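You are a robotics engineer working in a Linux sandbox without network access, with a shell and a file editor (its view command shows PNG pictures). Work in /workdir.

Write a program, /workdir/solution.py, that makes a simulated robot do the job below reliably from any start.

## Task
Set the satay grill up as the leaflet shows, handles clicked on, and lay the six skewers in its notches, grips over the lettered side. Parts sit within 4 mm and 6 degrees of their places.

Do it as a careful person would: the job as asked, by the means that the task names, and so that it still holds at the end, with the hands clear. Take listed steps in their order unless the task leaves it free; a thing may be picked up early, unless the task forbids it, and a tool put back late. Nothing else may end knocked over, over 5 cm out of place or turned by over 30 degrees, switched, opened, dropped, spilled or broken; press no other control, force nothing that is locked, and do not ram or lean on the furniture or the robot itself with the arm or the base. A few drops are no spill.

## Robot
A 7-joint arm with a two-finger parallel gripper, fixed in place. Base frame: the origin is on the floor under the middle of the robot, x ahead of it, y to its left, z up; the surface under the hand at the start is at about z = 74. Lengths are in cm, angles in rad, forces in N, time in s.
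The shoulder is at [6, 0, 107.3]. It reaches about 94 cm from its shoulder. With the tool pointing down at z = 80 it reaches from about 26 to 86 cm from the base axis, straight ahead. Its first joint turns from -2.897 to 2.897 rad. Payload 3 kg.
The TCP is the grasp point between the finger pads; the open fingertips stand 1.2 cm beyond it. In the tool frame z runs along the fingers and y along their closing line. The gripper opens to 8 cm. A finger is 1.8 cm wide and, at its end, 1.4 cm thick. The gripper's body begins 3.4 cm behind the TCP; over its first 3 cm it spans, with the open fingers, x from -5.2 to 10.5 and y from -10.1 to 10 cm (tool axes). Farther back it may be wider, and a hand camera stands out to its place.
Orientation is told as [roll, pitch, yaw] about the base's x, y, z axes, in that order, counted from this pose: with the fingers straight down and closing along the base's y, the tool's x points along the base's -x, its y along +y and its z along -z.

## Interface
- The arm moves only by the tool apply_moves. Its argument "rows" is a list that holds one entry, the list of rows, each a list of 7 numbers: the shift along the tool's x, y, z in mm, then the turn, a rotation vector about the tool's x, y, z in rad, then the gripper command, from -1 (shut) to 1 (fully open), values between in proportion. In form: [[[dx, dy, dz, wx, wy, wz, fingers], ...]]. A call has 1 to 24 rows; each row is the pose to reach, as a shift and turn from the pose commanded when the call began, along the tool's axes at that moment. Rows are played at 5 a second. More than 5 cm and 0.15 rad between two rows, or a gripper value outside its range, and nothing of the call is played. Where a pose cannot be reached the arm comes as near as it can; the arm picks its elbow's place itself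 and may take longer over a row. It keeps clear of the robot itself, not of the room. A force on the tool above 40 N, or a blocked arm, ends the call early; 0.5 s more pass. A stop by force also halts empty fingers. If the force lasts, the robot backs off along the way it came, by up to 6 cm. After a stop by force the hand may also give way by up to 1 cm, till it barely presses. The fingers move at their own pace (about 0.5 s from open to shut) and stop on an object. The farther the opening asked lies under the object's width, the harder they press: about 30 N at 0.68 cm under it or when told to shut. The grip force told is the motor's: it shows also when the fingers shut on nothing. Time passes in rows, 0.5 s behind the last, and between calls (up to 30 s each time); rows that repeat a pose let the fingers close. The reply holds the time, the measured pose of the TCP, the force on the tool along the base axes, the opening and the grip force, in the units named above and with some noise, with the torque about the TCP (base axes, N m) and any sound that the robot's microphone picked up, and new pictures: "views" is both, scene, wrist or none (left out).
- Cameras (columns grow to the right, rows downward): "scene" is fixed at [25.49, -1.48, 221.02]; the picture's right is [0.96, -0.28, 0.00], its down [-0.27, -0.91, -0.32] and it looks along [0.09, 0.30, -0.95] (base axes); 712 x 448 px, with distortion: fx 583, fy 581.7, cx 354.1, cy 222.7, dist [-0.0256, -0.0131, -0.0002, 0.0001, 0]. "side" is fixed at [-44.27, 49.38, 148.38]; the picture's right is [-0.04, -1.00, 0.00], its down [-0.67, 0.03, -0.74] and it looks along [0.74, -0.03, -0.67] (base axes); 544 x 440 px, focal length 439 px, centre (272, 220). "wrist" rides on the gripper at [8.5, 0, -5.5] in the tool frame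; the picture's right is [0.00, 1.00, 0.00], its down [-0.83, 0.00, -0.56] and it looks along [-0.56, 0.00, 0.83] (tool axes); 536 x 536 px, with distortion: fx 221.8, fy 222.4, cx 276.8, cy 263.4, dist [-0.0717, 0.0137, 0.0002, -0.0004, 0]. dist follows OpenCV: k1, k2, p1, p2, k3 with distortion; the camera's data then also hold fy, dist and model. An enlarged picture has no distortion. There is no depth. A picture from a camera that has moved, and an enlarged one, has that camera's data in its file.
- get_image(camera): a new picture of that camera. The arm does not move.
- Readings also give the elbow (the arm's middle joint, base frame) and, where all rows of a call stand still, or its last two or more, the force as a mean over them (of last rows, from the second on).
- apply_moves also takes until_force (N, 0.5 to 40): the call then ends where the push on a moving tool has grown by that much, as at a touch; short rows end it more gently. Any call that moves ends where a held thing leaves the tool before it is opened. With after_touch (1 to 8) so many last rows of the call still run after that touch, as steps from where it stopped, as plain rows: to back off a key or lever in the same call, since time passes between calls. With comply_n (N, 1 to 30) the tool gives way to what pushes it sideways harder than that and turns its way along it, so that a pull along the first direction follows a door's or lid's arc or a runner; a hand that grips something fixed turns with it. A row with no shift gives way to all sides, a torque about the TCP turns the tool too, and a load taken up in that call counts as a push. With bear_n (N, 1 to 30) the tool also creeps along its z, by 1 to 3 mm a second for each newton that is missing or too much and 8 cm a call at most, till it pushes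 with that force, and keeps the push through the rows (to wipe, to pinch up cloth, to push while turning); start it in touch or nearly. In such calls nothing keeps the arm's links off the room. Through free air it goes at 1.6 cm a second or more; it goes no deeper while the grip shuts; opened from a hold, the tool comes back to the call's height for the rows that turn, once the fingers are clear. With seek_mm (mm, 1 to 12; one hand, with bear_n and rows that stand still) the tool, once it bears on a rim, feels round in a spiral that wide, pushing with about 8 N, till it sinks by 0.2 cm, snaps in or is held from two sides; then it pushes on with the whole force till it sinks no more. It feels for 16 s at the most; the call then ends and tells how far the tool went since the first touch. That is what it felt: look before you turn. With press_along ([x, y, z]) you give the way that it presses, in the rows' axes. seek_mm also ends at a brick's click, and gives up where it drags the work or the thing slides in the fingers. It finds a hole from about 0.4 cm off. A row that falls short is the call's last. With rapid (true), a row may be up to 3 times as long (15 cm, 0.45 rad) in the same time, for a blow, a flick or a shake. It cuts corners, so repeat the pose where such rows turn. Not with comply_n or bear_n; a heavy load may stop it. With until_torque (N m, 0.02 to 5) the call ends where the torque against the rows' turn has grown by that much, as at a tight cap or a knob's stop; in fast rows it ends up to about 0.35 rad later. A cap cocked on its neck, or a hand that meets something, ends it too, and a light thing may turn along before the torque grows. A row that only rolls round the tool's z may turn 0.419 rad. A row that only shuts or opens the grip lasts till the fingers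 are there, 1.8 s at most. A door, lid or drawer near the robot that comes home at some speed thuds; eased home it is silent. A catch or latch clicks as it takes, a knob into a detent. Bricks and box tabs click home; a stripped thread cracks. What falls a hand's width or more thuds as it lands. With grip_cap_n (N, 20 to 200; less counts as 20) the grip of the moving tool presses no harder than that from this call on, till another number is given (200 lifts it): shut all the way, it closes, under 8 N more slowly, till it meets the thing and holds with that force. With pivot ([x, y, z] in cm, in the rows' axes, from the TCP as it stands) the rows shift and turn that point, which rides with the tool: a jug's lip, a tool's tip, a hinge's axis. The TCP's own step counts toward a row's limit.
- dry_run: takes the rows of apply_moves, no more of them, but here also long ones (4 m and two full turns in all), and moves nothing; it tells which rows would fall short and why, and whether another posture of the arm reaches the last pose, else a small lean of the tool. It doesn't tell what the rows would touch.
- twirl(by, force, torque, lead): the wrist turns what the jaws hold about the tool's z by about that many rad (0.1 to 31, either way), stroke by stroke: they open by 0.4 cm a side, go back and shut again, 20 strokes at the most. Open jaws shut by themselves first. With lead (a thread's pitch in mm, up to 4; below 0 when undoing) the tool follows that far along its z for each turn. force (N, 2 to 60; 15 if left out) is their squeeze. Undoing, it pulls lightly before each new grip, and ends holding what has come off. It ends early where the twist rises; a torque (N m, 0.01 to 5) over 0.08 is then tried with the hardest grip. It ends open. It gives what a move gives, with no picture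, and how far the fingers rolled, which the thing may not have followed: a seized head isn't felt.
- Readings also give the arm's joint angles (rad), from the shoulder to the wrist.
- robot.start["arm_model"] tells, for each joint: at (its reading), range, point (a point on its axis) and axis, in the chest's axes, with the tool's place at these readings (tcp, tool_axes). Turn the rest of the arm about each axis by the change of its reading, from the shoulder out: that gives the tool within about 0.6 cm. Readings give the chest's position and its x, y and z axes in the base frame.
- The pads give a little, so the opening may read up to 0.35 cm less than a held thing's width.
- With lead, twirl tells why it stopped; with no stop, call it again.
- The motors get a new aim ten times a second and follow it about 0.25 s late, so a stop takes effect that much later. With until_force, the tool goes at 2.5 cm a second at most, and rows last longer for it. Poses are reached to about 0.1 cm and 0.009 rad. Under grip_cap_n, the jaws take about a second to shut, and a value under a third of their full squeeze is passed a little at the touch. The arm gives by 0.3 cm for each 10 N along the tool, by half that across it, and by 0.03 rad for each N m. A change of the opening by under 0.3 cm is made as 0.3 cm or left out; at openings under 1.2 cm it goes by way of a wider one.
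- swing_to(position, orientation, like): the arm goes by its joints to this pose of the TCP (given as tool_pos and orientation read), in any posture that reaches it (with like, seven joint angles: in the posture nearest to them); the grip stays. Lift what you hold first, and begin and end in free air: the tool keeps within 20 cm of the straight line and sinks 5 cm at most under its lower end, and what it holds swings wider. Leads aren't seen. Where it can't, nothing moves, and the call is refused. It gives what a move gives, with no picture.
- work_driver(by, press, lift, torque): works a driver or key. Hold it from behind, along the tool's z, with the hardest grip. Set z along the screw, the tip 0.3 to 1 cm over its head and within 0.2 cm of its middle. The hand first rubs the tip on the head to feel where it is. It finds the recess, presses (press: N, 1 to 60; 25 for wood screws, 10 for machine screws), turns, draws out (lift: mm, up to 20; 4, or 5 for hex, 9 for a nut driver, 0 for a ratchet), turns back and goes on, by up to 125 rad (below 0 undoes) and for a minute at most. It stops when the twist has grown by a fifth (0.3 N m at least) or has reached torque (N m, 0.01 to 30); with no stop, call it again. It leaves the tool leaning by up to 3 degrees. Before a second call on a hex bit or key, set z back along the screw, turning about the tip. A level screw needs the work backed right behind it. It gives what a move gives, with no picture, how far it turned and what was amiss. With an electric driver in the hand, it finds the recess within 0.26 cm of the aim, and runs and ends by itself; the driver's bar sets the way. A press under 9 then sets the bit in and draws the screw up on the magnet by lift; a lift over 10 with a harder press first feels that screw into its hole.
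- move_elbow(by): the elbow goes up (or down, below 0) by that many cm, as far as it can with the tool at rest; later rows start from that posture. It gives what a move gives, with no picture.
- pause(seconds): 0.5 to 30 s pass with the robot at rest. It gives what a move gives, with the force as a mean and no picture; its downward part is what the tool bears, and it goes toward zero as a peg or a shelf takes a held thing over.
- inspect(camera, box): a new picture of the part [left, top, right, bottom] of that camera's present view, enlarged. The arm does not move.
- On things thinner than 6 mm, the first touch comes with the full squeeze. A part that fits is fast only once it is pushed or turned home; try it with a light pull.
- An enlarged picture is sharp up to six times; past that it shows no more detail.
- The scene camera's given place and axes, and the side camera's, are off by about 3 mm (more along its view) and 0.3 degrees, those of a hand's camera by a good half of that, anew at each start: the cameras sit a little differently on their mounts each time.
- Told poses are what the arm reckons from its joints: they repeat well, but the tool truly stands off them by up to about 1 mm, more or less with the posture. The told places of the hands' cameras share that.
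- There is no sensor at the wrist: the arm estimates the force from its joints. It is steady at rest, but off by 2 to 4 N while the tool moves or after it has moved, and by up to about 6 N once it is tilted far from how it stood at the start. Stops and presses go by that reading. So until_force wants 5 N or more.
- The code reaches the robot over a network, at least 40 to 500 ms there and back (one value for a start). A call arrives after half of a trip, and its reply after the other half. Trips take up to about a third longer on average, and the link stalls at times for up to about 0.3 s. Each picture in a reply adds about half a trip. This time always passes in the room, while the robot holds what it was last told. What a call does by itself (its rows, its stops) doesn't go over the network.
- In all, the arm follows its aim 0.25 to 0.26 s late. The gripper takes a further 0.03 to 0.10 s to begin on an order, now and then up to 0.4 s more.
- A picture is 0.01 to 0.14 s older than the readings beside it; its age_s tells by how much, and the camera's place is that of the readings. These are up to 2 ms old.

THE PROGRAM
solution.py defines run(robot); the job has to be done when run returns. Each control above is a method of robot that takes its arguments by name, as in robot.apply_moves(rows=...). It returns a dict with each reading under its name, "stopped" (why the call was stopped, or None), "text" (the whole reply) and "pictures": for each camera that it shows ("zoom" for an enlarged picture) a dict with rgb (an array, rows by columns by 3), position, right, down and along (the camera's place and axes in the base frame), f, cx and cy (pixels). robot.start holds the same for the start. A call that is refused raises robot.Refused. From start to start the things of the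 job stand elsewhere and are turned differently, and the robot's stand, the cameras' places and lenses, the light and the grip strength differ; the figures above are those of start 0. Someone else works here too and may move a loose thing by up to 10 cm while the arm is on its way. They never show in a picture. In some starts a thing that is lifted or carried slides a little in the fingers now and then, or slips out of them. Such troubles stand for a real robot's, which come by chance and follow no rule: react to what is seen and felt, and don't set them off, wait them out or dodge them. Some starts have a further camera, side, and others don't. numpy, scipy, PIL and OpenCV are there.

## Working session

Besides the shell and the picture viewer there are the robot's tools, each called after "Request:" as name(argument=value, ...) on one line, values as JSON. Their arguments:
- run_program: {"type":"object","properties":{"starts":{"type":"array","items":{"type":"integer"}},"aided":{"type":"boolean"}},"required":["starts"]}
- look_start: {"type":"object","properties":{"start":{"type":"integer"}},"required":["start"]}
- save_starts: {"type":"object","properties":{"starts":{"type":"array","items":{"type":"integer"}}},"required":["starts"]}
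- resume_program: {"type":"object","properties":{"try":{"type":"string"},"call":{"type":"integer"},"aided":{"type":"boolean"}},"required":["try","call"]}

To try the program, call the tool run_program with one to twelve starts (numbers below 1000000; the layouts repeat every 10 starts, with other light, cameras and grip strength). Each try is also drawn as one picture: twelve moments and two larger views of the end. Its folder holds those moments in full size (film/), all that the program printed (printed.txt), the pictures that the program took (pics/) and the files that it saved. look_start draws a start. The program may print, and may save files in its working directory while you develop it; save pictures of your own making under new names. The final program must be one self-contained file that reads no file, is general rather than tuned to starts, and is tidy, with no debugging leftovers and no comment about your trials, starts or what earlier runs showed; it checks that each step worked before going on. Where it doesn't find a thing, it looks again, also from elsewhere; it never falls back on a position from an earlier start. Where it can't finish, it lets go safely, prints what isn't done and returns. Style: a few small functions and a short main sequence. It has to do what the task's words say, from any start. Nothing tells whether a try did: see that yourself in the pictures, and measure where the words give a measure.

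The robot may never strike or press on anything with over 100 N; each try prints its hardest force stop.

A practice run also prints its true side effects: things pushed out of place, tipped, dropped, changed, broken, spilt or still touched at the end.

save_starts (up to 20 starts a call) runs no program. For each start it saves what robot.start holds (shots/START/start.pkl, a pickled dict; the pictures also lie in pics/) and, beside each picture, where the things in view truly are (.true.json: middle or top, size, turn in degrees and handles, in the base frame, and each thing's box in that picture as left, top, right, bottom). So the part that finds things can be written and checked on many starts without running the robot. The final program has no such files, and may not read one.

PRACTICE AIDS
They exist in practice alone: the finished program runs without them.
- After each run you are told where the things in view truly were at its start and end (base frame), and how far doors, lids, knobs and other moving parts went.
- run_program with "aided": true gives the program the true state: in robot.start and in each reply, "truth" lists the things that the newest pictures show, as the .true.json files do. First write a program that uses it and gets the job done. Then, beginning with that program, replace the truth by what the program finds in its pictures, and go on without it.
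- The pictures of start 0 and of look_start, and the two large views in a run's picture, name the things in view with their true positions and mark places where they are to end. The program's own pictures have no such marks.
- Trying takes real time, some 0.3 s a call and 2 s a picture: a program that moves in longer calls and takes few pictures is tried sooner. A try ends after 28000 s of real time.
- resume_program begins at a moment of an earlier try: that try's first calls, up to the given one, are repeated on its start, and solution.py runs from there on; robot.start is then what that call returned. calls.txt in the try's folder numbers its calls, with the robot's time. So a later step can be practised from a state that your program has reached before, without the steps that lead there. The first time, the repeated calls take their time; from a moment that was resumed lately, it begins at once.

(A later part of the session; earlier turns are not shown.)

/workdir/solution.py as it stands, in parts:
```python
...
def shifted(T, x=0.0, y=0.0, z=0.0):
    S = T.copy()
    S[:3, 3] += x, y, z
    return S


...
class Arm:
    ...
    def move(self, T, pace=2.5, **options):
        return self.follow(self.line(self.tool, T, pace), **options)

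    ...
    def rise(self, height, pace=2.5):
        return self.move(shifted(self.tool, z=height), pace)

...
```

```bash
cd /workdir; ls -la . src tmp runs; cat src/a_geometry.py src/b_parts.py
```

```text
.:
total 56
drwxr-xr-x  8 agent agent  4096 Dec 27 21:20 .
drwxr-xr-x 22 root  root   4096 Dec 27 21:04 ..
drwxr-xr-x  2 agent agent  4096 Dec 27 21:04 pics
drwxr-xr-x  9 agent agent  4096 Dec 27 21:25 runs
drwxr-xr-x 22 agent agent  4096 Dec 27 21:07 shots
-rw-r--r--  1 agent agent 23769 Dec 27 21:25 solution.py
drwxr-xr-x  2 agent agent  4096 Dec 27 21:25 src
drwxr-xr-x  3 agent agent  4096 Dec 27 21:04 start0
drwxr-xr-x  2 agent agent  4096 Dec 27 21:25 tmp

runs:
total 36
drwxr-xr-x 9 agent agent 4096 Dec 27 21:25 .
drwxr-xr-x 8 agent agent 4096 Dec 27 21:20 ..
drwxr-xr-x 3 agent agent 4096 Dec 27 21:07 002_start1
drwxr-xr-x 4 agent agent 4096 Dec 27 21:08 003_start3
drwxr-xr-x 4 agent agent 4096 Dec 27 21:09 004_start3
drwxr-xr-x 4 agent agent 4096 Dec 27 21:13 005_start3
drwxr-xr-x 4 agent agent 4096 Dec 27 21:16 006_start3
drwxr-xr-x 4 agent agent 4096 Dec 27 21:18 007_start3
drwxr-xr-x 4 agent agent 4096 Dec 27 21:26 008_start3

src:
total 32
drwxr-xr-x 2 agent agent 4096 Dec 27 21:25 .
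drwxr-xr-x 8 agent agent 4096 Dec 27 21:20 ..
-rw-r--r-- 1 agent agent 5963 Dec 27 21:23 a_geometry.py
-rw-r--r-- 1 agent agent 3781 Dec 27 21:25 b_parts.py
-rw-r--r-- 1 agent agent 7097 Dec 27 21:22 c_seeing.py
-rw-r--r-- 1 agent agent 3690 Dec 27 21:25 d_arm.py

tmp:
total 16200
drwxr-xr-x 2 agent agent    4096 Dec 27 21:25 .
drwxr-xr-x 8 agent agent    4096 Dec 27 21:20 ..
-rw-r--r-- 1 agent agent 2641184 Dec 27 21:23 a.png
-rw-r--r-- 1 agent agent 2166153 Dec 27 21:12 b.png
-rw-r--r-- 1 agent agent 2926374 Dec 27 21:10 c.png
-rw-r--r-- 1 agent agent    3259 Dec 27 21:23 dev.py
-rw-r--r-- 1 agent agent    3238 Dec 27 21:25 exp1.py
-rw-r--r-- 1 agent agent    2956 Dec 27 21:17 lib0.py
-rw-r--r-- 1 agent agent 2729349 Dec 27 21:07 m1.png
-rw-r--r-- 1 agent agent 1821207 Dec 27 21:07 m2.png
-rw-r--r-- 1 agent agent     585 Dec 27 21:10 mk.py
-rw-r--r-- 1 agent agent     949 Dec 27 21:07 mont.py
-rw-r--r-- 1 agent agent 1379299 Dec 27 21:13 p_4.png
-rw-r--r-- 1 agent agent 1779034 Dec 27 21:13 p_above.png
-rw-r--r-- 1 agent agent 1063799 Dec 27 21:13 p_leaf.png
-rw-r--r-- 1 agent agent    2147 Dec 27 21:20 stats.py
-rw-r--r-- 1 agent agent    1143 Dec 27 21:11 t1.py
-rw-r--r-- 1 agent agent     630 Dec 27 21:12 t2.py
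-rw-r--r-- 1 agent agent    1262 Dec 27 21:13 t3.py
-rw-r--r-- 1 agent agent     522 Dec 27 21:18 t4.py
-rw-r--r-- 1 agent agent    1060 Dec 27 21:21 t5.py
-rw-r--r-- 1 agent agent     707 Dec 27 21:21 t6.py
-rw-r--r-- 1 agent agent    1405 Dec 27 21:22 t7.py
-rw-r--r-- 1 agent agent    1574 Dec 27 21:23 t8.py
-rw-r--r-- 1 agent agent    1995 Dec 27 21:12 tri.py
"""Sets up the satay grill: handles, grate, charcoal, rails and skewers, in the leaflet's order.

Lengths are in cm, angles in rad, poses are 4 x 4 matrices in the base frame.
"""
import itertools
from dataclasses import dataclass, field
from functools import lru_cache

import cv2
import numpy as np
from numpy.linalg import inv, norm
from scipy import ndimage
from scipy.spatial import ConvexHull
from scipy.spatial.transform import Rotation

PI = np.pi
DEG = PI / 180


class Trouble(Exception):
    """A step did not go as planned."""


# ---------------------------------------------------------------- poses

def pose(x=0.0, y=0.0, z=0.0, yaw=0.0, pitch=0.0, roll=0.0):
    T = np.eye(4)
    T[:3, :3] = Rotation.from_euler('xyz', [roll, pitch, yaw]).as_matrix()
    T[:3, 3] = x, y, z
    return T


def step_pose(step):
    """The pose made of a shift and a rotation vector."""
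    T = np.eye(4)
    T[:3, :3] = Rotation.from_rotvec(step[3:]).as_matrix()
    T[:3, 3] = step[:3]
    return T


def step_between(A, B):
    """The shift and rotation vector that lead from A to B, in A's axes."""
    D = inv(A) @ B
    return np.r_[D[:3, 3], Rotation.from_matrix(D[:3, :3]).as_rotvec()]


def shifted(T, x=0.0, y=0.0, z=0.0):
    S = T.copy()
    S[:3, 3] += x, y, z
    return S


def apply(T, points):
    return np.asarray(points, float) @ T[:3, :3].T + T[:3, 3]


def heading(T):
    return np.arctan2(T[1, 0], T[0, 0])


def wrap(angle):
    return (angle + PI) % (2 * PI) - PI


def unit(v):
    return v / (norm(v, axis=-1, keepdims=True) + 1e-12)


def distance(A, B):
    return norm(A[:2, 3] - B[:2, 3])


# ---------------------------------------------------------------- shapes

@dataclass
class Solid:
    """The convex hull of some corners, grown by a radius."""
    corners: np.ndarray
    material: str
    radius: float = 0.0
    traced: bool = True


def span(extent):
    return (-extent, extent) if np.isscalar(extent) else sorted(extent)


def block(x, y, z, material, radius=0.0, traced=True):
    """A block; each extent is a pair of limits or a half width."""
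    limits = [(low + radius, high - radius) for low, high in map(span, (x, y, z))]
    return Solid(np.array(list(itertools.product(*limits))), material, radius, traced)


def prism(outline, axis, extent, material, radius=0.0, traced=True):
    corners = [np.insert(np.array(point, float), axis, end) for point in outline for end in span(extent)]
    return Solid(np.array(corners), material, radius, traced)


class Shape:
    """Convex solids, with the points along their edges that are looked for in pictures."""

    def __init__(self, solids, spacing=0.4):
        self.solids = solids
        self.materials = np.array([solid.material for solid in solids])
        self.corners = np.vstack([solid.corners for solid in solids])
        planes, samples = [], []
        for index, solid in enumerate(solids):
            hull = ConvexHull(solid.corners)
            planes.append(np.unique(hull.equations.round(6), axis=0) - [0, 0, 0, solid.radius])
            if solid.traced:
                samples += [[*row, solid.radius, index] for row in self.edge_samples(hull, spacing)]
        most = max(map(len, planes))
        self.planes = np.array([np.resize(faces, (most, 4)) for faces in planes])
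        self.samples = np.array(samples).reshape(-1, 14)

    @staticmethod
    def edge_samples(hull, spacing):
        """Rows of a point, its edge's direction and the normals of the two faces there."""
        for a, neighbours in enumerate(hull.neighbors):
            for b in neighbours:
                normal_a, normal_b = hull.equations[[a, b], :3]
                if a > b or normal_a @ normal_b > 0.9999:
                    continue
                start, end = hull.points[np.intersect1d(hull.simplices[a], hull.simplices[b])]
                length = norm(end - start)
                count = int(np.ceil(length / spacing)) if length > 0.15 else 0
                for share in (np.arange(count) + 0.5) / max(count, 1):
                    yield [*(start + share * (end - start)), *unit(end - start), *normal_a, *normal_b]

    def entries(self, T, eye, points):
        """Where the rays from the eye enter each solid: 1 is at the point, infinity a miss."""
        back = inv(T)
        eye = apply(back, eye)
        rate = np.einsum('nc,skc->nsk', apply(back, points) - eye, self.planes[..., :3]) + 1e-12
        crossing = -(self.planes[..., :3] @ eye + self.planes[..., 3]) / rate
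        enter = np.where(rate < 0, crossing, 0).max(axis=2)
        leave = np.where(rate > 0, crossing, np.inf).min(axis=2)
        return np.where((0 < enter) & (enter < leave), enter, np.inf)

    def outline(self, T, eye, others=()):
        """Visible silhouette points, with their edge directions, outward normals and materials."""
        point = apply(T, self.samples[:, :3])
        along, normal_a, normal_b = (self.samples[:, i:i + 3] @ T[:3, :3].T for i in (3, 6, 9))
        ray = point - eye
        keep = ((normal_a * ray).sum(1) < 0) != ((normal_b * ray).sum(1) < 0)
        keep &= np.abs((unit(ray) * along).sum(1)) < 0.97
        out = unit(np.cross(along, ray))
        out *= np.sign((out * (normal_a + normal_b)).sum(1))[:, None]
        point, along, out = (point + self.samples[:, 12:13] * out)[keep], along[keep], out[keep]
        owner = self.samples[keep, 13].astype(int)
        material = self.materials[owner]
        entry = self.entries(T, eye, point + 0.12 * out)
        entry[np.arange(len(owner)), owner] = np.inf
        nearest, backdrop = entry.min(axis=1), self.materials[entry.argmin(axis=1)]
        keep = (nearest > 0.99) & (np.isinf(nearest) | (backdrop != material) | (material == 'steel'))
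        for shape, place in others:
            for aside in (-0.1, 0.2):
                keep &= shape.entries(place, eye, point + aside * out).min(axis=1) > 1.02
        return point[keep], along[keep], out[keep], material[keep]


# ---------------------------------------------------------------- the kit

# The firebox: origin on the table, x along it, the lettered side towards -y.
LENGTH, WIDTH, WALL, FLOOR, RIM = 14.5, 7.3, 0.4, 2.0, 10.0
TAB, PEG_TOP, PEG_X, PEG_Y = 6.45, 7.85, 16.3, 2.4
LEDGE, SLOT_FLOOR, SLOT_Y = 4.2, 8.2, 6.32
NOTCHES = 4.5 * (np.arange(6) - 2.5)
NOTCH_FLOOR = 2.7
SIDES = (-1, 1)


def firebox_shape():
    solids = []
    for side in SIDES:
        for x, y in ((LENGTH, (side * (WIDTH - WALL), side * WIDTH)), ((side * (LENGTH - WALL), side * LENGTH), WIDTH)):
            solids += [block(x, y, (RIM - 0.02, RIM), 'teal'), block(x, y, (FLOOR, RIM - 0.02), 'lining', traced=False)]
        solids += [block(LENGTH, (side * (WIDTH - 0.02), side * WIDTH), (FLOOR, RIM), 'teal'),
                   block((side * (LENGTH - 0.02), side * LENGTH), WIDTH, (FLOOR, RIM), 'teal'),
                   block((side * LENGTH, side * 17.5), 3.5, (TAB - 0.3, TAB), 'steel', traced=False)]
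        solids += [block((side * 12.7, side * (LENGTH - WALL)), (end * 5.8, end * (WIDTH - WALL)), (7.7, RIM + 0.2),
                         'steel', traced=False) for end in SIDES]
    return Shape(solids + [block(LENGTH, WIDTH, (FLOOR, FLOOR + 1), 'lining', traced=False)], 0.8)


def grate_shape():
    bars = [block((x - 0.35, x + 0.35), 13.8, (0, 0.6), 'black', 0.05) for x in (-5.0, -1.67, 1.67, 5.0)]
    ribs = [block(5.4, (y - half, y + half), (0, 1.35), 'black', 0.1)
            for y, half in ((-11.9, 0.3), (-6.6, 0.3), (0, 0.55), (6.6, 0.3), (11.9, 0.3))]
    return Shape(bars + ribs + [block(2.0, 0.5, (1.0, 4.5), 'black', 0.2)], 0.7)


def rail_shape():
    solids = [block(13.95, 0.15, (0, NOTCH_FLOOR), 'steel')]
    for left, right in zip(np.r_[-14.67, NOTCHES], np.r_[NOTCHES, 14.67]):
        tooth = [(max(left + 0.4, -13.95), NOTCH_FLOOR), (left + 0.72, 3.6), (right - 0.72, 3.6),
                 (min(right - 0.4, 13.95), NOTCH_FLOOR)]
        solids += [prism(tooth, 1, 0.15, 'steel'), block((left + 0.72, right - 0.72), 0.15, (3.59, 3.6), 'steel')]
    return Shape(solids + [block((x - 0.4, x + 0.4), 0.15, (2.69, NOTCH_FLOOR), 'steel') for x in NOTCHES])


def skewer_shape(food_width, food_height):
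    """Origin on the stick in the middle of the food, x towards the tip."""
    point = [(8.4, -0.28), (8.4, 0.28), (9.2, 0.1), (9.2, -0.1)]
    return Shape([block((-14.0, -9.2), 0.68, 0.58, 'brown', 0.25), block((-9.2, 8.4), 0.28, 0.1, 'bamboo'),
                  prism(point, 2, 0.1, 'bamboo'), block(5.15, food_width / 2, food_height / 2, 'food', traced=False)], 0.3)


@lru_cache(64)
def hand_shape(opening):
    """The hand in the tool's frame."""
    solids = [prism([(-2.0, -3.4), (2.0, -3.4), (2.7, -10.6), (-2.7, -10.6)], 1, 10.2, 'white'),
              block((-5.2, -2.0), 1.7, (-8.2, -4.5), 'white'),
              prism([(9.4, -4.6), (10.9, -6.6), (9.0, -8.0), (7.6, -6.0)], 1, 1.6, 'camera'),
              block(4.6, (-9.2, 9.2), (-14.5, -10.6), 'white')]
    for side in SIDES:
        inner, outer = side * opening / 2, side * (opening / 2 + 1.4)
        shank = [(inner + side * 0.8, -0.55), (outer, -0.55), (outer + side * 1.1, -2.3),
                 (outer + side * 1.1, -3.4), (inner + side * 0.8, -3.4)]
        solids += [block(0.9, (inner, outer), (-0.55, 1.2), 'black'), prism(shank, 0, 1.05, 'white')]
    for solid in solids:
        solid.traced = False
    return Shape(solids)


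FIREBOX = firebox_shape()
GRATE = grate_shape()
RAIL = rail_shape()
HANDLE = Shape([block(4.2, 1.1, (0, 1.35), 'brown'), block(4.2, 1.1, (1.3, 2.4), 'brown', 0.25)], 0.25)
LOG = Shape([prism([(1.95 * np.cos(a), 1.7 + 1.95 * np.sin(a)) for a in np.arange(6) * PI / 3], 0, 4.25, 'black')], 0.3)
SHRIMP = skewer_shape(3.3, 1.4)
VEGETABLE = skewer_shape(2.9, 1.7)
```

```bash
cd /workdir; cat src/c_seeing.py src/d_arm.py
```

```text
# ---------------------------------------------------------------- pictures

def ramp(value, low, high):
    return np.clip((value - low) / (high - low), 0, 1)


def likeness(material, colour):
    """How well colours (log brightness, log red/green, log green/blue) suit a material, 0 to 1."""
    _, red, yellow = np.moveaxis(colour, -1, 0)
    if material == 'teal':
        return ramp(-red, 0.06, 0.2) * ramp(yellow, 0.5, 0.3)
    if material == 'brown':
        return ramp(red - 0.5 * yellow, 0.06, 0.14)
    if material == 'bamboo':
        return ramp(yellow - 0.7 * red, 0.08, 0.2) * ramp(red, -0.1, 0)
    if material == 'wood':
        return ramp(red, 0.08, 0.16) * ramp(yellow, 0.12, 0.24)
    if material == 'green':
        return ramp(-red, 0.08, 0.2) * ramp(yellow, 0.25, 0.45)
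    if material == 'food':
        return ramp(np.hypot(red, yellow), 0.18, 0.32)
    return ramp(np.hypot(red, yellow), 0.2, 0.1)


@dataclass
class Camera:
    """What has been learnt about a camera: the error of its told pose, and its colour cast."""
    mount: np.ndarray = field(default_factory=lambda: np.eye(4))
    cast: np.ndarray = field(default_factory=lambda: np.zeros(3))


class View:
    """A picture with its geometry; `hidden` lists (shape, pose) of what rides in front of the lens."""

    def __init__(self, picture, camera, hidden=()):
        self.picture, self.camera, self.hidden = picture, camera, list(hidden)
        axes = np.column_stack([picture['right'], picture['down'], picture['along']])
        self.told = step_pose(np.r_[picture['position'], Rotation.from_matrix(axes).as_rotvec()])
        rgb = picture['rgb'].astype(np.float32) + 4
        red, green, blue = cv2.split(np.log(cv2.GaussianBlur(rgb, (0, 0), 0.8)))
        self.image = cv2.merge([np.log(cv2.GaussianBlur(rgb.mean(axis=2), (0, 0), 0.6)), red - green, green - blue])

    @property
    def frame(self):
        return self.told @ self.camera.mount

    @property
    def eye(self):
        return self.frame[:3, 3]

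    def project(self, points):
        """Pixel positions; far outside the picture for points that the lens does not take in."""
        local = apply(inv(self.frame), points)
        depth = np.maximum(local[..., 2], 1e-3)
        x, y = np.clip(local[..., 0] / depth, -2, 2), np.clip(local[..., 1] / depth, -2, 2)
        k1, k2, p1, p2, k3 = self.picture.get('dist', np.zeros(5))
        r2 = x * x + y * y
        gain = 1 + r2 * (k1 + r2 * (k2 + r2 * k3))
        u = self.picture['f'] * (x * gain + 2 * p1 * x * y + p2 * (r2 + 2 * x * x)) + self.picture['cx']
        v = self.picture.get('fy', self.picture['f']) * (y * gain + p1 * (r2 + 2 * y * y) + 2 * p2 * x * y) + self.picture['cy']
        return np.where(((r2 < 3.5) & (depth > 1))[..., None], np.stack([u, v], -1) - 0.5, -1000.0)

    def sees(self, points, margin=3):
        pixel = self.project(points)
        return ((pixel > margin) & (pixel < np.array(self.image.shape[1::-1]) - 1 - margin)).all(axis=-1)

    def colours(self, points):
        """The colours at a two-dimensional array of points."""
        pixel = self.project(points).astype(np.float32)
        return cv2.remap(self.image, pixel, None, cv2.INTER_LINEAR, borderMode=cv2.BORDER_REPLICATE) - self.camera.cast


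# ---------------------------------------------------------------- fitting shapes to edges

def edge_candidates(view, shape, T, reach, others):
    """For each outline point: how a step of the part or camera moves it, and the edges found across it."""
    point, along, out, material = shape.outline(T, view.eye, [*view.hidden, *others])
    seen = view.sees(point, 6)
    point, along, out, material = point[seen], along[seen], out[seen], material[seen]
    if len(point) == 0:
        return np.zeros((0, 12)), np.zeros((0, 41)), np.zeros((0, 41)), np.zeros(0)
    pixel = 0.02 / norm(view.project(point + 0.02 * out) - view.project(point), axis=1)
    stride = np.maximum(0.7 * pixel, reach / 20)[:, None]
    offset = stride * np.arange(-23, 24)
    line = point[:, None] + offset[..., None] * out[:, None]
    colour = np.mean([view.colours(line + (k * pixel[:, None] * along)[:, None]) for k in (-1.5, 0, 1.5)], axis=0)
    change = norm((colour[:, 2:] - colour[:, :-2]) * [1, 1.2, 1], axis=2)
    before, middle, after = change[:, 1:-3], change[:, 2:-2], change[:, 3:-1]
    peak = (middle >= before) & (middle > after)
    offset = offset[:, 3:-3] + peak * stride * 0.5 * (after - before) / np.maximum(2 * middle - before - after, 1e-6)
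    strength = peak * middle ** 2 / (middle ** 2 + 0.12 ** 2)
    for name in set(material) - {'steel'}:
        inside, outside = colour[material == name, :-6], colour[material == name, 6:]
        if name == 'black':
            gate = ramp(outside[..., 0] - inside[..., 0], 0.05, 0.35) * (0.4 + 0.6 * likeness('plain', inside))
        else:
            gate = likeness(name, inside) * (1 - 0.7 * likeness(name, outside))
        strength[material == name] *= gate
    levers = []
    for frame, sign in ((T, 1), (view.frame, -1)):
        normal = sign * out @ frame[:3, :3]
        levers += [normal, np.cross(apply(inv(frame), point), normal)]
    return np.hstack(levers), offset, strength, pixel


@dataclass
class Fit:
    pose: np.ndarray
    support: float
    points: int

    def good(self, support=0.5, points=20):
        return self.support >= support and self.points >= points


def fit(shape, guess, views, slack, reach=0.6, others=(), mount_slack=(1e-6,) * 6):
    """Move a shape from the guess onto the pictures' edges.

    The slack says how far each of the six freedoms (in the shape's axes) is likely to be off.
    With mount_slack the camera's mount is corrected along with it.
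    """
    T, camera = guess, views[0].camera
    mount = camera.mount
    stiffness = 1 / np.r_[slack, mount_slack] ** 2
    for reach in (reach, reach / 2, min(reach / 4, 0.2)):
        found = [edge_candidates(view, shape, T, reach, others) for view in views]
        lever, offset, strength, pixel = (np.concatenate(column) for column in zip(*found))
        if len(pixel) < 8:
            return Fit(guess, 0.0, len(pixel))
        drift = np.r_[step_between(guess, T), step_between(mount, camera.mount)]
        step, rows = np.zeros(12), np.arange(len(pixel))
        for share in (0.7, 0.5, 0.35, 0.25, 0.2, 0.2):
            window = np.hypot(share * reach, 1.2 * pixel)
            score = strength * np.exp(-0.5 * ((offset - (lever @ step)[:, None]) / window[:, None]) ** 2)
            best = score.argmax(axis=1)
            weight = score[rows, best] / (pixel ** 2 + 0.06 ** 2) * min(1, 40 * len(views) / len(pixel))
            step = np.linalg.solve((lever.T * weight) @ lever + np.diag(stiffness),
                                   lever.T @ (weight * offset[rows, best]) - stiffness * drift)
        T = T @ step_pose(step[:6])
        camera.mount = camera.mount @ step_pose(step[6:])
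    near = np.abs(offset - (lever @ step)[:, None]) < (1.2 * pixel + 0.04)[:, None]
    return Fit(T, float(ramp((strength * near).max(axis=1), 0.1, 0.4).mean()), len(pixel))


# ---------------------------------------------------------------- the arm

DOWN = np.diag([-1.0, 1.0, -1.0, 1.0])
FINGERTIP = 1.2
TWIST_MIDDLE, TWIST_RANGE = 0.78, 2.65


def tool_at(x, y, z, yaw=0.0, pitch=0.0, roll=0.0):
    """A tool pose; at zero angles it points down, with the camera on its -x side."""
    return pose(x, y, z, yaw, pitch, roll) @ DOWN


class Arm:
    def __init__(self, robot):
        self.robot, self.reply = robot, robot.start
        self.shoulder = np.array(robot.start['chest position']) + robot.start['arm_model']['point'][1]
        self.cameras = {name: Camera() for name in robot.start['pictures']}
        self.asked_opening = self.opening

    @property
    def tool(self):
        return tool_at(*self.reply['tool_pos'], *self.reply['orientation'][::-1])

    @property
    def opening(self):
        return self.reply['opening']

    def reaches(self, T):
        """Whether the wrist stays well inside its range of distance and twist."""
        to_shoulder = apply(inv(T), self.shoulder) + [0, 0, 20.7]
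        stretch = np.hypot(np.hypot(*to_shoulder[:2]) - 8.8, to_shoulder[2])
        twist = np.arctan2(to_shoulder[1], to_shoulder[0])
        return 21.8 < stretch < 71.2 and abs(wrap(twist - TWIST_MIDDLE)) < TWIST_RANGE

    def polar(self, T):
        """A pose as bearing and radius from the shoulder, height, twist and lean."""
        x, y, _ = T[:3, 3] - self.shoulder
        bearing = np.arctan2(y, x)
        turn = Rotation.from_matrix((pose(yaw=-bearing) @ T @ DOWN)[:3, :3])
        twist = TWIST_MIDDLE + wrap(2 * np.arctan2(*turn.as_quat()[2:]) - TWIST_MIDDLE)
        lean = (turn * Rotation.from_euler('z', -twist)).as_rotvec()
        return np.array([bearing, np.hypot(x, y), T[2, 3], twist, *lean[:2]])

    def from_polar(self, bearing, radius, z, twist=0.0, *lean):
        lean = lean or (0.0, 0.0)
        return pose(*self.shoulder[:2], z, bearing) @ step_pose([radius, 0, 0, *lean, 0]) @ tool_at(0, 0, 0, twist)

    def follow(self, path, **options):
        """Play a list of poses; returns whether it ran to its end."""
        fingers = float(np.clip(self.asked_opening / 4 - 1, -1, 1))
        for first in range(0, len(path), 24):
            tool = self.tool
            rows = [[*(step_between(tool, T) * [10, 10, 10, 1, 1, 1]).tolist(), fingers] for T in path[first:first + 24]]
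            self.reply = self.robot.apply_moves(rows=[rows], **options)
            if self.reply['stopped']:
                return False
        return True

    @staticmethod
    def line(A, B, pace):
        """Poses from A to B, at most `pace` cm apart."""
        step = step_between(A, B)
        count = int(np.ceil(max(norm(step[:3]) / pace, norm(step[3:]) / min(0.12, 0.08 * pace), 1)))
        return [A @ step_pose(step * (i + 1) / count) for i in range(count)]

    def move(self, T, pace=2.5, **options):
        return self.follow(self.line(self.tool, T, pace), **options)

    def settle(self, T, within=0.03):
        """Go to a pose close by, and trim away what the arm falls short of it."""
        for _ in range(3):
            error = step_between(self.tool, T)
            if norm(error[:3]) < within and norm(error[3:]) < 0.1 * within:
                break
            self.move(T, 1.0)

    def rise(self, height, pace=2.5):
        return self.move(shifted(self.tool, z=height), pace)

    def set_opening(self, opening):
        self.asked_opening = opening
        self.follow([self.tool] * 2)

    def look(self, name='wrist'):
        picture = self.robot.get_image(camera=name)['pictures'][name]
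        return View(picture, self.cameras[name], [(hand_shape(round(self.opening, 1)), self.tool)])
```

```bash
cd /workdir; cat tmp/exp1.py tmp/dev.py tmp/stats.py tmp/mk.py; cat runs/008_start3/printed.txt; cat runs/008_start3/calls.txt | head -80
```

```text
np.set_printoptions(precision=2,suppress=True,linewidth=170)
def six(T):
    r=Rotation.from_matrix(T[:3,:3]).as_euler('xyz',degrees=True); return np.r_[T[:3,3],r[::-1]].round(2)
def swing(a,T):
    p,q=a.polar(a.tool),a.polar(T)
    n=int(np.ceil(max(distance(a.tool,T)*1.3/3.5,abs(q[2]-p[2])/3,abs(q[3]-p[3]+q[0]-p[0])/0.11,1)))
    a.follow([a.from_polar(*(p+(q-p)*(i+1)/n)) for i in range(n)])
def save(v,n): cv2.imwrite(n+'.png',v.picture['rgb'][:,:,::-1])
def run(robot):
    a=Arm(robot); tr=robot.start['truth']
    b=[t for t in tr if 'firebox' in t['name']][0]; B=pose(*b['centre'][:2],74,b['yaw']*DEG)
    V=[]
    for yaw,x,z in [(-PI/2,0,24),(0,0,30),(PI/2,0,22),(PI,-3,28),(1.5*PI-0.2,0,24)]:
        T=B@tool_at(x,0,z,yaw+PI/2*0)
        if a.reaches(T): swing(a,T); V.append(a.look())
    f=fit(FIREBOX,B,V,[2,2,0.1,1e-4,1e-4,0.1],0.8,mount_slack=[.2,.2,.2,.004,.004,.004]); B=f.pose
    print(six(B),f.support,len(V),six(a.cameras['wrist'].mount))
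    for t,side,depth in zip([t for t in tr if 'handle' in t['name']],(-1,1),(0.55,0.7)):
        H=pose(*t['centre'][:2],74,wrap((t['yaw']+90)*DEG))
        G=tool_at(0,0,2.4+FINGERTIP-depth)
        if abs(a.polar(H@G)[3])>PI/2: H=H@pose(yaw=PI)
        a.asked_opening=4.5
        swing(a,shifted(H@G,z=14)); a.move(shifted(H@G,z=4)); v=a.look()
        f=fit(HANDLE,H,[v],[1,1,0.03,.003,.003,.1]); H=f.pose; print('handle',six(H),f.support)
        a.move(H@G,1.0); print('err',step_between(H@G,a.tool).round(3)); a.settle(H@G); print('err',step_between(H@G,a.tool).round(3))
        a.set_opening(0); print(a.opening,a.reply['finger_force']); a.rise(14)
        goal=pose(side*PEG_X,0,RIM+0.12+depth-2.4,PI/2)
        swing(a,shifted(B@goal@G,z=3)); v=a.look()
        h=fit(HANDLE,a.tool@inv(G),[v],[.5,.1,.5,.02,.1,.02],0.4); G2=inv(h.pose)@a.tool; print('in hand',six(inv(inv(G))@inv(G2)),h.support,h.points)
        f=fit(FIREBOX,B,[v],[.3,.3,0.05,1e-4,1e-4,0.005],0.4,[(HANDLE,h.pose)]); print('box',six(inv(B)@f.pose),f.support,f.points); B2=f.pose
        a.move(shifted(B2@goal@G2,z=0.3),1.0); a.settle(shifted(B2@goal@G2,z=0.3)); v=a.look(); save(v,f'h{side}a')
        h=fit(HANDLE,a.tool@inv(G2),[v],[.5,.1,.5,.02,.1,.02],0.4); G2=inv(h.pose)@a.tool; print('in hand',six(G@inv(G2)),h.support,h.points)
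        f=fit(FIREBOX,B,[v],[.3,.3,0.05,1e-4,1e-4,0.005],0.4,[(HANDLE,h.pose)]); print('box',six(inv(B)@f.pose),f.support,f.points); B2=f.pose
        a.settle(B2@goal@G2); print('err',step_between(B2@goal@G2,a.tool).round(3), a.reply['force'])
        a.set_opening(2.7); print(a.reply['text'][:200].replace('\n',' | ')); v=a.look(); save(v,f'h{side}b')
        h=fit(HANDLE,B2@pose(side*PEG_X,0,7.0,PI/2),[v],[.2,.2,1,.1,.1,.05],0.9); print('dropped',six(inv(B2)@h.pose),h.support)
        a.rise(1.5); a.set_opening(0)
        P=B2@tool_at(side*PEG_X,0,12.5,0 if side<0 else 0)
        swing(a,shifted(P,z=1))
        a.move(shifted(P,z=-3.3),0.2,until_force=35); print(a.reply['text'].replace('\n',' | ')[:400]); print('tip',six(inv(B2)@a.tool)[2]-1.2)
        a.rise(6); v=a.look(); save(v,f'h{side}c')
        h=fit(HANDLE,B2@pose(side*PEG_X,0,6.6,PI/2),[v],[.2,.2,1,.1,.1,.05],0.9); print('pressed',six(inv(B2)@h.pose),h.support)
        a.rise(5)
import sys,json,pickle,glob,time
for _f in sorted(glob.glob('/workdir/src/[a-y]_*.py')): exec(compile(open(_f).read(),_f,'exec'))
np.set_printoptions(precision=2,suppress=True,linewidth=170)
def toolpose(pos,ori):
    T=np.eye(4); T[:3,:3]=Rotation.from_euler('xyz',ori).as_matrix()@np.diag([-1.,1,-1]); T[:3,3]=pos; return T
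def oldview(run,name,cam,opening=8.0):
    d=pickle.load(open(f'/workdir/runs/{run}/{name}.pkl','rb'))
    return View(d['pic'],cam,[(hand_shape(opening),toolpose(d['tool_pos'],d['orientation']))])
def six(T):
    r=Rotation.from_matrix(T[:3,:3]).as_euler('xyz',degrees=True); return np.r_[T[:3,3],r[::-1]]
def draw(view,items,scale=1,others=(),gamma=0.7):
    im=(255*(view.picture['rgb'][:,:,::-1]/255.)**gamma).astype(np.uint8)
    im=cv2.resize(im,None,fx=scale,fy=scale,interpolation=cv2.INTER_CUBIC)
    for shape,T in items:
        P,_,_,_=shape.outline(T,view.eye,[*view.hidden,*others])
        for u,v in (view.project(P)+0.5)*scale-0.5:
            if u>-100: cv2.circle(im,(int(round(u*16)),int(round(v*16))),14,(0,0,255),-1,cv2.LINE_AA,4)
    return im
def sheet(ims,cols,out='/workdir/tmp/a.png'):
    H=max(i.shape[0] for i in ims); W=max(i.shape[1] for i in ims); rows=(len(ims)+cols-1)//cols
    M=np.zeros((rows*H,cols*W,3),np.uint8)
    for k,i in enumerate(ims): M[k//cols*H:k//cols*H+i.shape[0],k%cols*W:k%cols*W+i.shape[1]]=i
    cv2.imwrite(out,M)
def residuals(shape,T,V,reach=0.3,sym=(1,1,0),least=12,others=()):
    R={}
    for v in V:
        lever,off,st,px=edge_candidates(v,shape,T,reach,others)
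        if not len(px): continue
        P,al,out,m=shape.outline(T,v.eye,[*v.hidden,*others]); s=v.sees(P,6); P=apply(inv(T),P[s]); out=out[s]@T[:3,:3]; al=al[s]@T[:3,:3]
        b=(st*np.exp(-0.5*(off/(0.8*reach))**2)).argmax(1); r=off[np.arange(len(b)),b]; ok=st[np.arange(len(b)),b]>0.3
        core=shape.samples[np.argmin(norm(P[:,None]-shape.samples[None,:,:3],axis=2),axis=1),:3]
        for p,o,a,x in zip(core[ok],out[ok],al[ok],r[ok]):
            k=np.abs(a).argmax(); sg=np.where(np.array(sym)>0,np.sign(p),1)
            if abs(a[k])<0.99: continue
            key=('xyz'[k],)+tuple(np.round(np.delete(p*sg,k),2).tolist())
            R.setdefault(key,[]).append(np.r_[np.delete(o*sg,k),x])
    for k,v in sorted(R.items()):
        v=np.array(v)
        if len(v)>least: print('   ',k,len(v),'move',np.linalg.solve(v[:,:2].T@v[:,:2]+0.3*np.eye(2),v[:,:2].T@v[:,2]),'n',v[:,:2].mean(0),'r',v[:,2].mean().round(3))
def vortho(view,T,u,v,w,ur,vr,s=40,gamma=0.6):
    us=np.arange(ur[0],ur[1],1/s); vs=np.arange(vr[1],vr[0],-1/s); X=np.zeros((len(vs),len(us),3))+w
    X[...,u]=us[None]; X[...,v]=vs[:,None]
    im=cv2.remap(view.picture['rgb'][:,:,::-1].copy(),view.project(apply(T,X)).astype(np.float32),None,cv2.INTER_CUBIC)
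    im=(255*(im/255.)**gamma).astype(np.uint8)
    for a in range(int(np.ceil(ur[0])),int(ur[1])+1):
        for b in range(int(np.ceil(vr[0])),int(vr[1])+1): cv2.drawMarker(im,(int(round((a-ur[0])*s)),int(round((vr[1]-b)*s))),(0,0,255),cv2.MARKER_CROSS,5)
        cv2.putText(im,str(a),(int((a-ur[0])*s)-6,12),0,0.4,(0,255,255),1)
    for b in range(int(np.ceil(vr[0])),int(vr[1])+1): cv2.putText(im,str(b),(0,int((vr[1]-b)*s)+4),0,0.4,(0,255,255),1)
    return im
import sys,json,pickle,glob
exec(open('/workdir/src/a_geometry.py').read()+open('/workdir/src/b_parts.py').read())
sys.path.insert(0,'/workdir/tmp')
from lib0 import project
def truth(s):
    T={}
    for c in ('scene','wrist','side'):
        for t in json.load(open(f'/workdir/shots/{s}/pics/000_{c}.true.json'))['things']: T[(t['name'],tuple(t['centre']))]=t
    return list(T.values())
res={}
for s in range(20):
    d=pickle.load(open(f'/workdir/shots/{s}/start.pkl','rb')); tr=truth(s)
    for cam in ('wrist','scene'):
        p=d['pictures'][cam]; im=p['rgb'].astype(float); H,W=im.shape[:2]
        def col(P):
            P=np.atleast_2d(P); uv=project(p,P).round().astype(int)
            ok=(uv[:,0]>=0)&(uv[:,0]<W)&(uv[:,1]>=0)&(uv[:,1]<(320 if cam=='wrist' else H))&(unit(P-p['position'])@p['along']>0.6)
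            return im[uv[ok,1],uv[ok,0]]
        out={}
        for t in tr:
            T=pose(*t['centre'],np.radians(t['yaw'])); n=t['name']; L=np.linspace(-1,1,9)
            def add(k,pts): out.setdefault(k,[]).append(col(apply(T,pts)))
            if n=='charcoal log': add('log',[(0,3*l,1) for l in L]); add('table',[(4,3*l,-1.7) for l in L]+[(-4,3*l,-1.7) for l in L])
            if n=='grill handle': add('handle',[(0,3*l,0.6) for l in L])
            if n=='grill firebox': add('lining',[(9*l,0,-2.5) for l in L]); add('table',[(12*l,15,-5.1) for l in L])
            if n=='notched rail': add('wood',[(6*l,k,-1.8) for l in L for k in (-1.2,1.2)])
            if 'skewer' in n:
                add('grip',[(0,-9.2+1.5*l,0.3) for l in L]); add('stick',[(0,-4.7+1.5*l,0) for l in L])
                if t['foot_top_z'][0]>74.5: add('board',[(2.3,-5+l,-0.7) for l in L])
        m={k:np.median(np.vstack(v),0) for k,v in out.items() if len(np.vstack(v))>4}
        if 'table' in m:
            res.setdefault((cam,'tableabs'),[]).append(m['table'])
            for k in m: res.setdefault((cam,k),[]).append(m[k]/m['table'])
for k,v in res.items():
    v=np.array(v); f=np.c_[np.log(v.mean(1)),np.log(v[:,0]/v[:,1]),np.log(v[:,1]/v[:,2])]
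    print(k,len(v),*[np.percentile(f[:,i],[5,50,95]).round(2) for i in range(3)])
import sys, cv2, numpy as np
# usage: mk.py out cols [r] files...
out=sys.argv[1]; cols=int(sys.argv[2]); fs=sys.argv[3:]; rotate=False
if fs[0]=='r': rotate=True; fs=fs[1:]
ims=[]
for f in fs:
    im=cv2.imread(f)
    if rotate: im=im[::-1,::-1].copy()
    cv2.putText(im,f.split('/')[-1][:-4],(5,18),0,0.55,(0,255,255),1)
    ims.append(im)
H=max(i.shape[0] for i in ims); W=max(i.shape[1] for i in ims)
rows=(len(ims)+cols-1)//cols
M=np.zeros((rows*H,cols*W,3),np.uint8)
for k,i in enumerate(ims): M[k//cols*H:k//cols*H+i.shape[0],k%cols*W:k%cols*W+i.shape[1]]=i
cv2.imwrite(out,M)
[ 52.01  14.61  74.03 -91.53   0.    -0.  ] 0.7993494282083764 4 [-0.18  0.05  0.17 -0.03 -0.03  0.13]
handle [34.47 48.58 74.   68.74  0.   -0.02] 1.0
err [ 0.04 -0.07 -0.01 -0.01 -0.    0.  ]
err [-0.    0.01 -0.02  0.   -0.01  0.  ]
2.08 34.9
in hand [ 0.06 -0.04 -0.03  0.27  0.17 -0.03] 1.0 69
box [-0.02  0.01  0.02  0.07 -0.    0.  ] 0.7731936942441737 141
in hand [-0.03  0.01  0.01  0.36  0.65 -0.13] 0.9997187957310363 69
box [-0.    0.01  0.01  0.01 -0.    0.  ] 0.5992630682729271 123
err [ 0.04  0.01  0.01  0.    0.   -0.01] [1.1, 0.2, 1.3]
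time: 46.4 | tool_pos: [52.4, 30.9, 85.33] | orientation: [0.002, -0.009, -0.026] | force: [1.1, 0.2, 1.6] | mean force: [1.14, 0.27, 1.49] | wrist_torque: [0.0, 0.27, -0.04] | opening: 2.68 | finger_force: 0.1 | joi
dropped [-16.29   0.09   6.64  90.84   0.03   0.39] 1.0
time: 57.5 | tool_pos: [52.44, 30.93, 84.15] | orientation: [0.002, 0.003, -1.599] | force: [-6.9, -3.2, 22.8] | wrist_torque: [-0.16, 0.23, 0.1] | opening: 0.0 | finger_force: 27.5 | joint angles: [1.29, 0.522, -0.684, 2.164, 0.562, 0.635, 1.801] | elbow: [16.89, 18.99, 131.51] | joints allow a turn about the tool's z of: [0.524, -6.283] | chest position: [-0.06, -0.02, 107.3] | chest axes: [[1.0
tip 8.91
pressed [-16.31   0.03   6.72  91.05  -0.38  -1.02] 0.9781354009296942
handle [ 33.05  63.09  74.   142.64  -0.    -0.02] 0.9676919167096409
err [-0.04 -0.03 -0.02 -0.   -0.   -0.  ]
err [ 0.05 -0.06 -0.04  0.    0.   -0.  ]
2.11 34.9
in hand [ 0.05  0.01  0.04 -0.02 -0.05 -0.09] 1.0 70
box [ 0.02 -0.05 -0.   -0.03  0.   -0.  ] 0.8028361379707261 126
in hand [ 0.04 -0.02  0.04 -0.07 -0.21  0.23] 1.0 71
box [ 0.02 -0.04 -0.01  0.03  0.    0.  ] 0.7309909459265472 115
err [ 0.   -0.07  0.01 -0.    0.    0.01] [-0.3, 0.0, 1.6]
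time: 92.8 | tool_pos: [51.51, -1.73, 85.28] | orientation: [-0.003, 0.007, -0.031] | force: [-0.2, 0.2, 1.9] | mean force: [-0.2, 0.12, 1.88] | wrist_torque: [-0.02, 0.04, 0.04] | opening: 2.7 | finger_force: 0.1 | 
dropped [16.27  0.05  6.62 90.5   0.1  -0.19] 0.9881038296208163
time: 103.8 | tool_pos: [51.57, -1.66, 84.13] | orientation: [0.0, 0.002, -1.59] | force: [-9.5, 0.8, 32.1] | wrist_torque: [0.01, 0.45, 0.1] | opening: 0.0 | finger_force: 26.6 | joint angles: [0.874, 0.302, -0.834, 2.52, 0.513, 0.469, 1.187] | elbow: [20.12, 7.3, 135.81] | joints allow a turn about the tool's z of: [1.222, -5.236] | chest position: [-0.1, 0.02, 107.32] | chest axes: [[1.0, 0.0, 
tip 8.92
pressed [16.31  0.01  6.53 90.19  0.39  0.02] 0.46
1 5.4 s apply_moves
2 7.1 s apply_moves
3 7.2 s get_image
4 12.8 s apply_moves
5 14.4 s apply_moves
6 14.6 s get_image
7 18.4 s apply_moves
8 18.6 s get_image
9 21.9 s apply_moves
10 22.1 s get_image
11 26.2 s apply_moves
12 27.8 s apply_moves
13 28.0 s get_image
14 29.8 s apply_moves
15 30.6 s apply_moves
16 31.5 s apply_moves
17 32.3 s apply_moves
18 33.5 s apply_moves
19 35.4 s apply_moves
20 38.4 s apply_moves
21 38.6 s get_image
22 40.0 s apply_moves
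23 40.8 s apply_moves
24 41.7 s apply_moves
25 42.5 s apply_moves
26 42.7 s get_image
27 43.7 s apply_moves
28 44.5 s apply_moves
29 45.4 s apply_moves
30 46.4 s apply_moves
31 46.5 s get_image
32 47.5 s apply_moves
33 48.8 s apply_moves
34 52.4 s apply_moves
35 57.5 s apply_moves
36 58.8 s apply_moves
37 58.9 s get_image
38 60.3 s apply_moves
39 65.7 s apply_moves
40 69.2 s apply_moves
41 70.8 s apply_moves
42 71.0 s get_image
43 72.7 s apply_moves
44 73.6 s apply_moves
45 74.4 s apply_moves
46 75.3 s apply_moves
47 76.5 s apply_moves
48 78.3 s apply_moves
49 83.8 s apply_moves
50 84.8 s apply_moves
51 85.0 s get_image
52 86.4 s apply_moves
53 87.2 s apply_moves
54 88.0 s apply_moves
55 88.9 s apply_moves
56 89.0 s get_image
57 90.0 s apply_moves
58 90.9 s apply_moves
59 91.7 s apply_moves
60 92.8 s apply_moves
61 92.9 s get_image
62 93.9 s apply_moves
63 95.2 s apply_moves
64 98.8 s apply_moves
65 103.8 s apply_moves
66 105.1 s apply_moves
67 105.2 s get_image
68 106.6 s apply_moves
```

```bash
cd /workdir; cat > tmp/exp2.py <<'EOF'

np.set_printoptions(precision=2,suppress=True,linewidth=170)
def run(robot):
    a=Arm(robot); a.asked_opening=0
    print([k for k in robot.start.keys()])
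    print(robot.start['arm_model'])
    T=a.tool
    a.move(shifted(T,z=-4.3),0.2,until_force=35); print(a.reply['text']); print({k:v for k,v in a.reply.items() if k not in ('text','pictures','truth')})
    a.rise(0.6)
    T=a.tool
    a.move(shifted(T,z=-2.3),0.1); print(a.reply['text'])
    a.rise(3)
EOF
cat src/[a-d]_*.py tmp/exp2.py > solution.py
```

```text
(no output)
```

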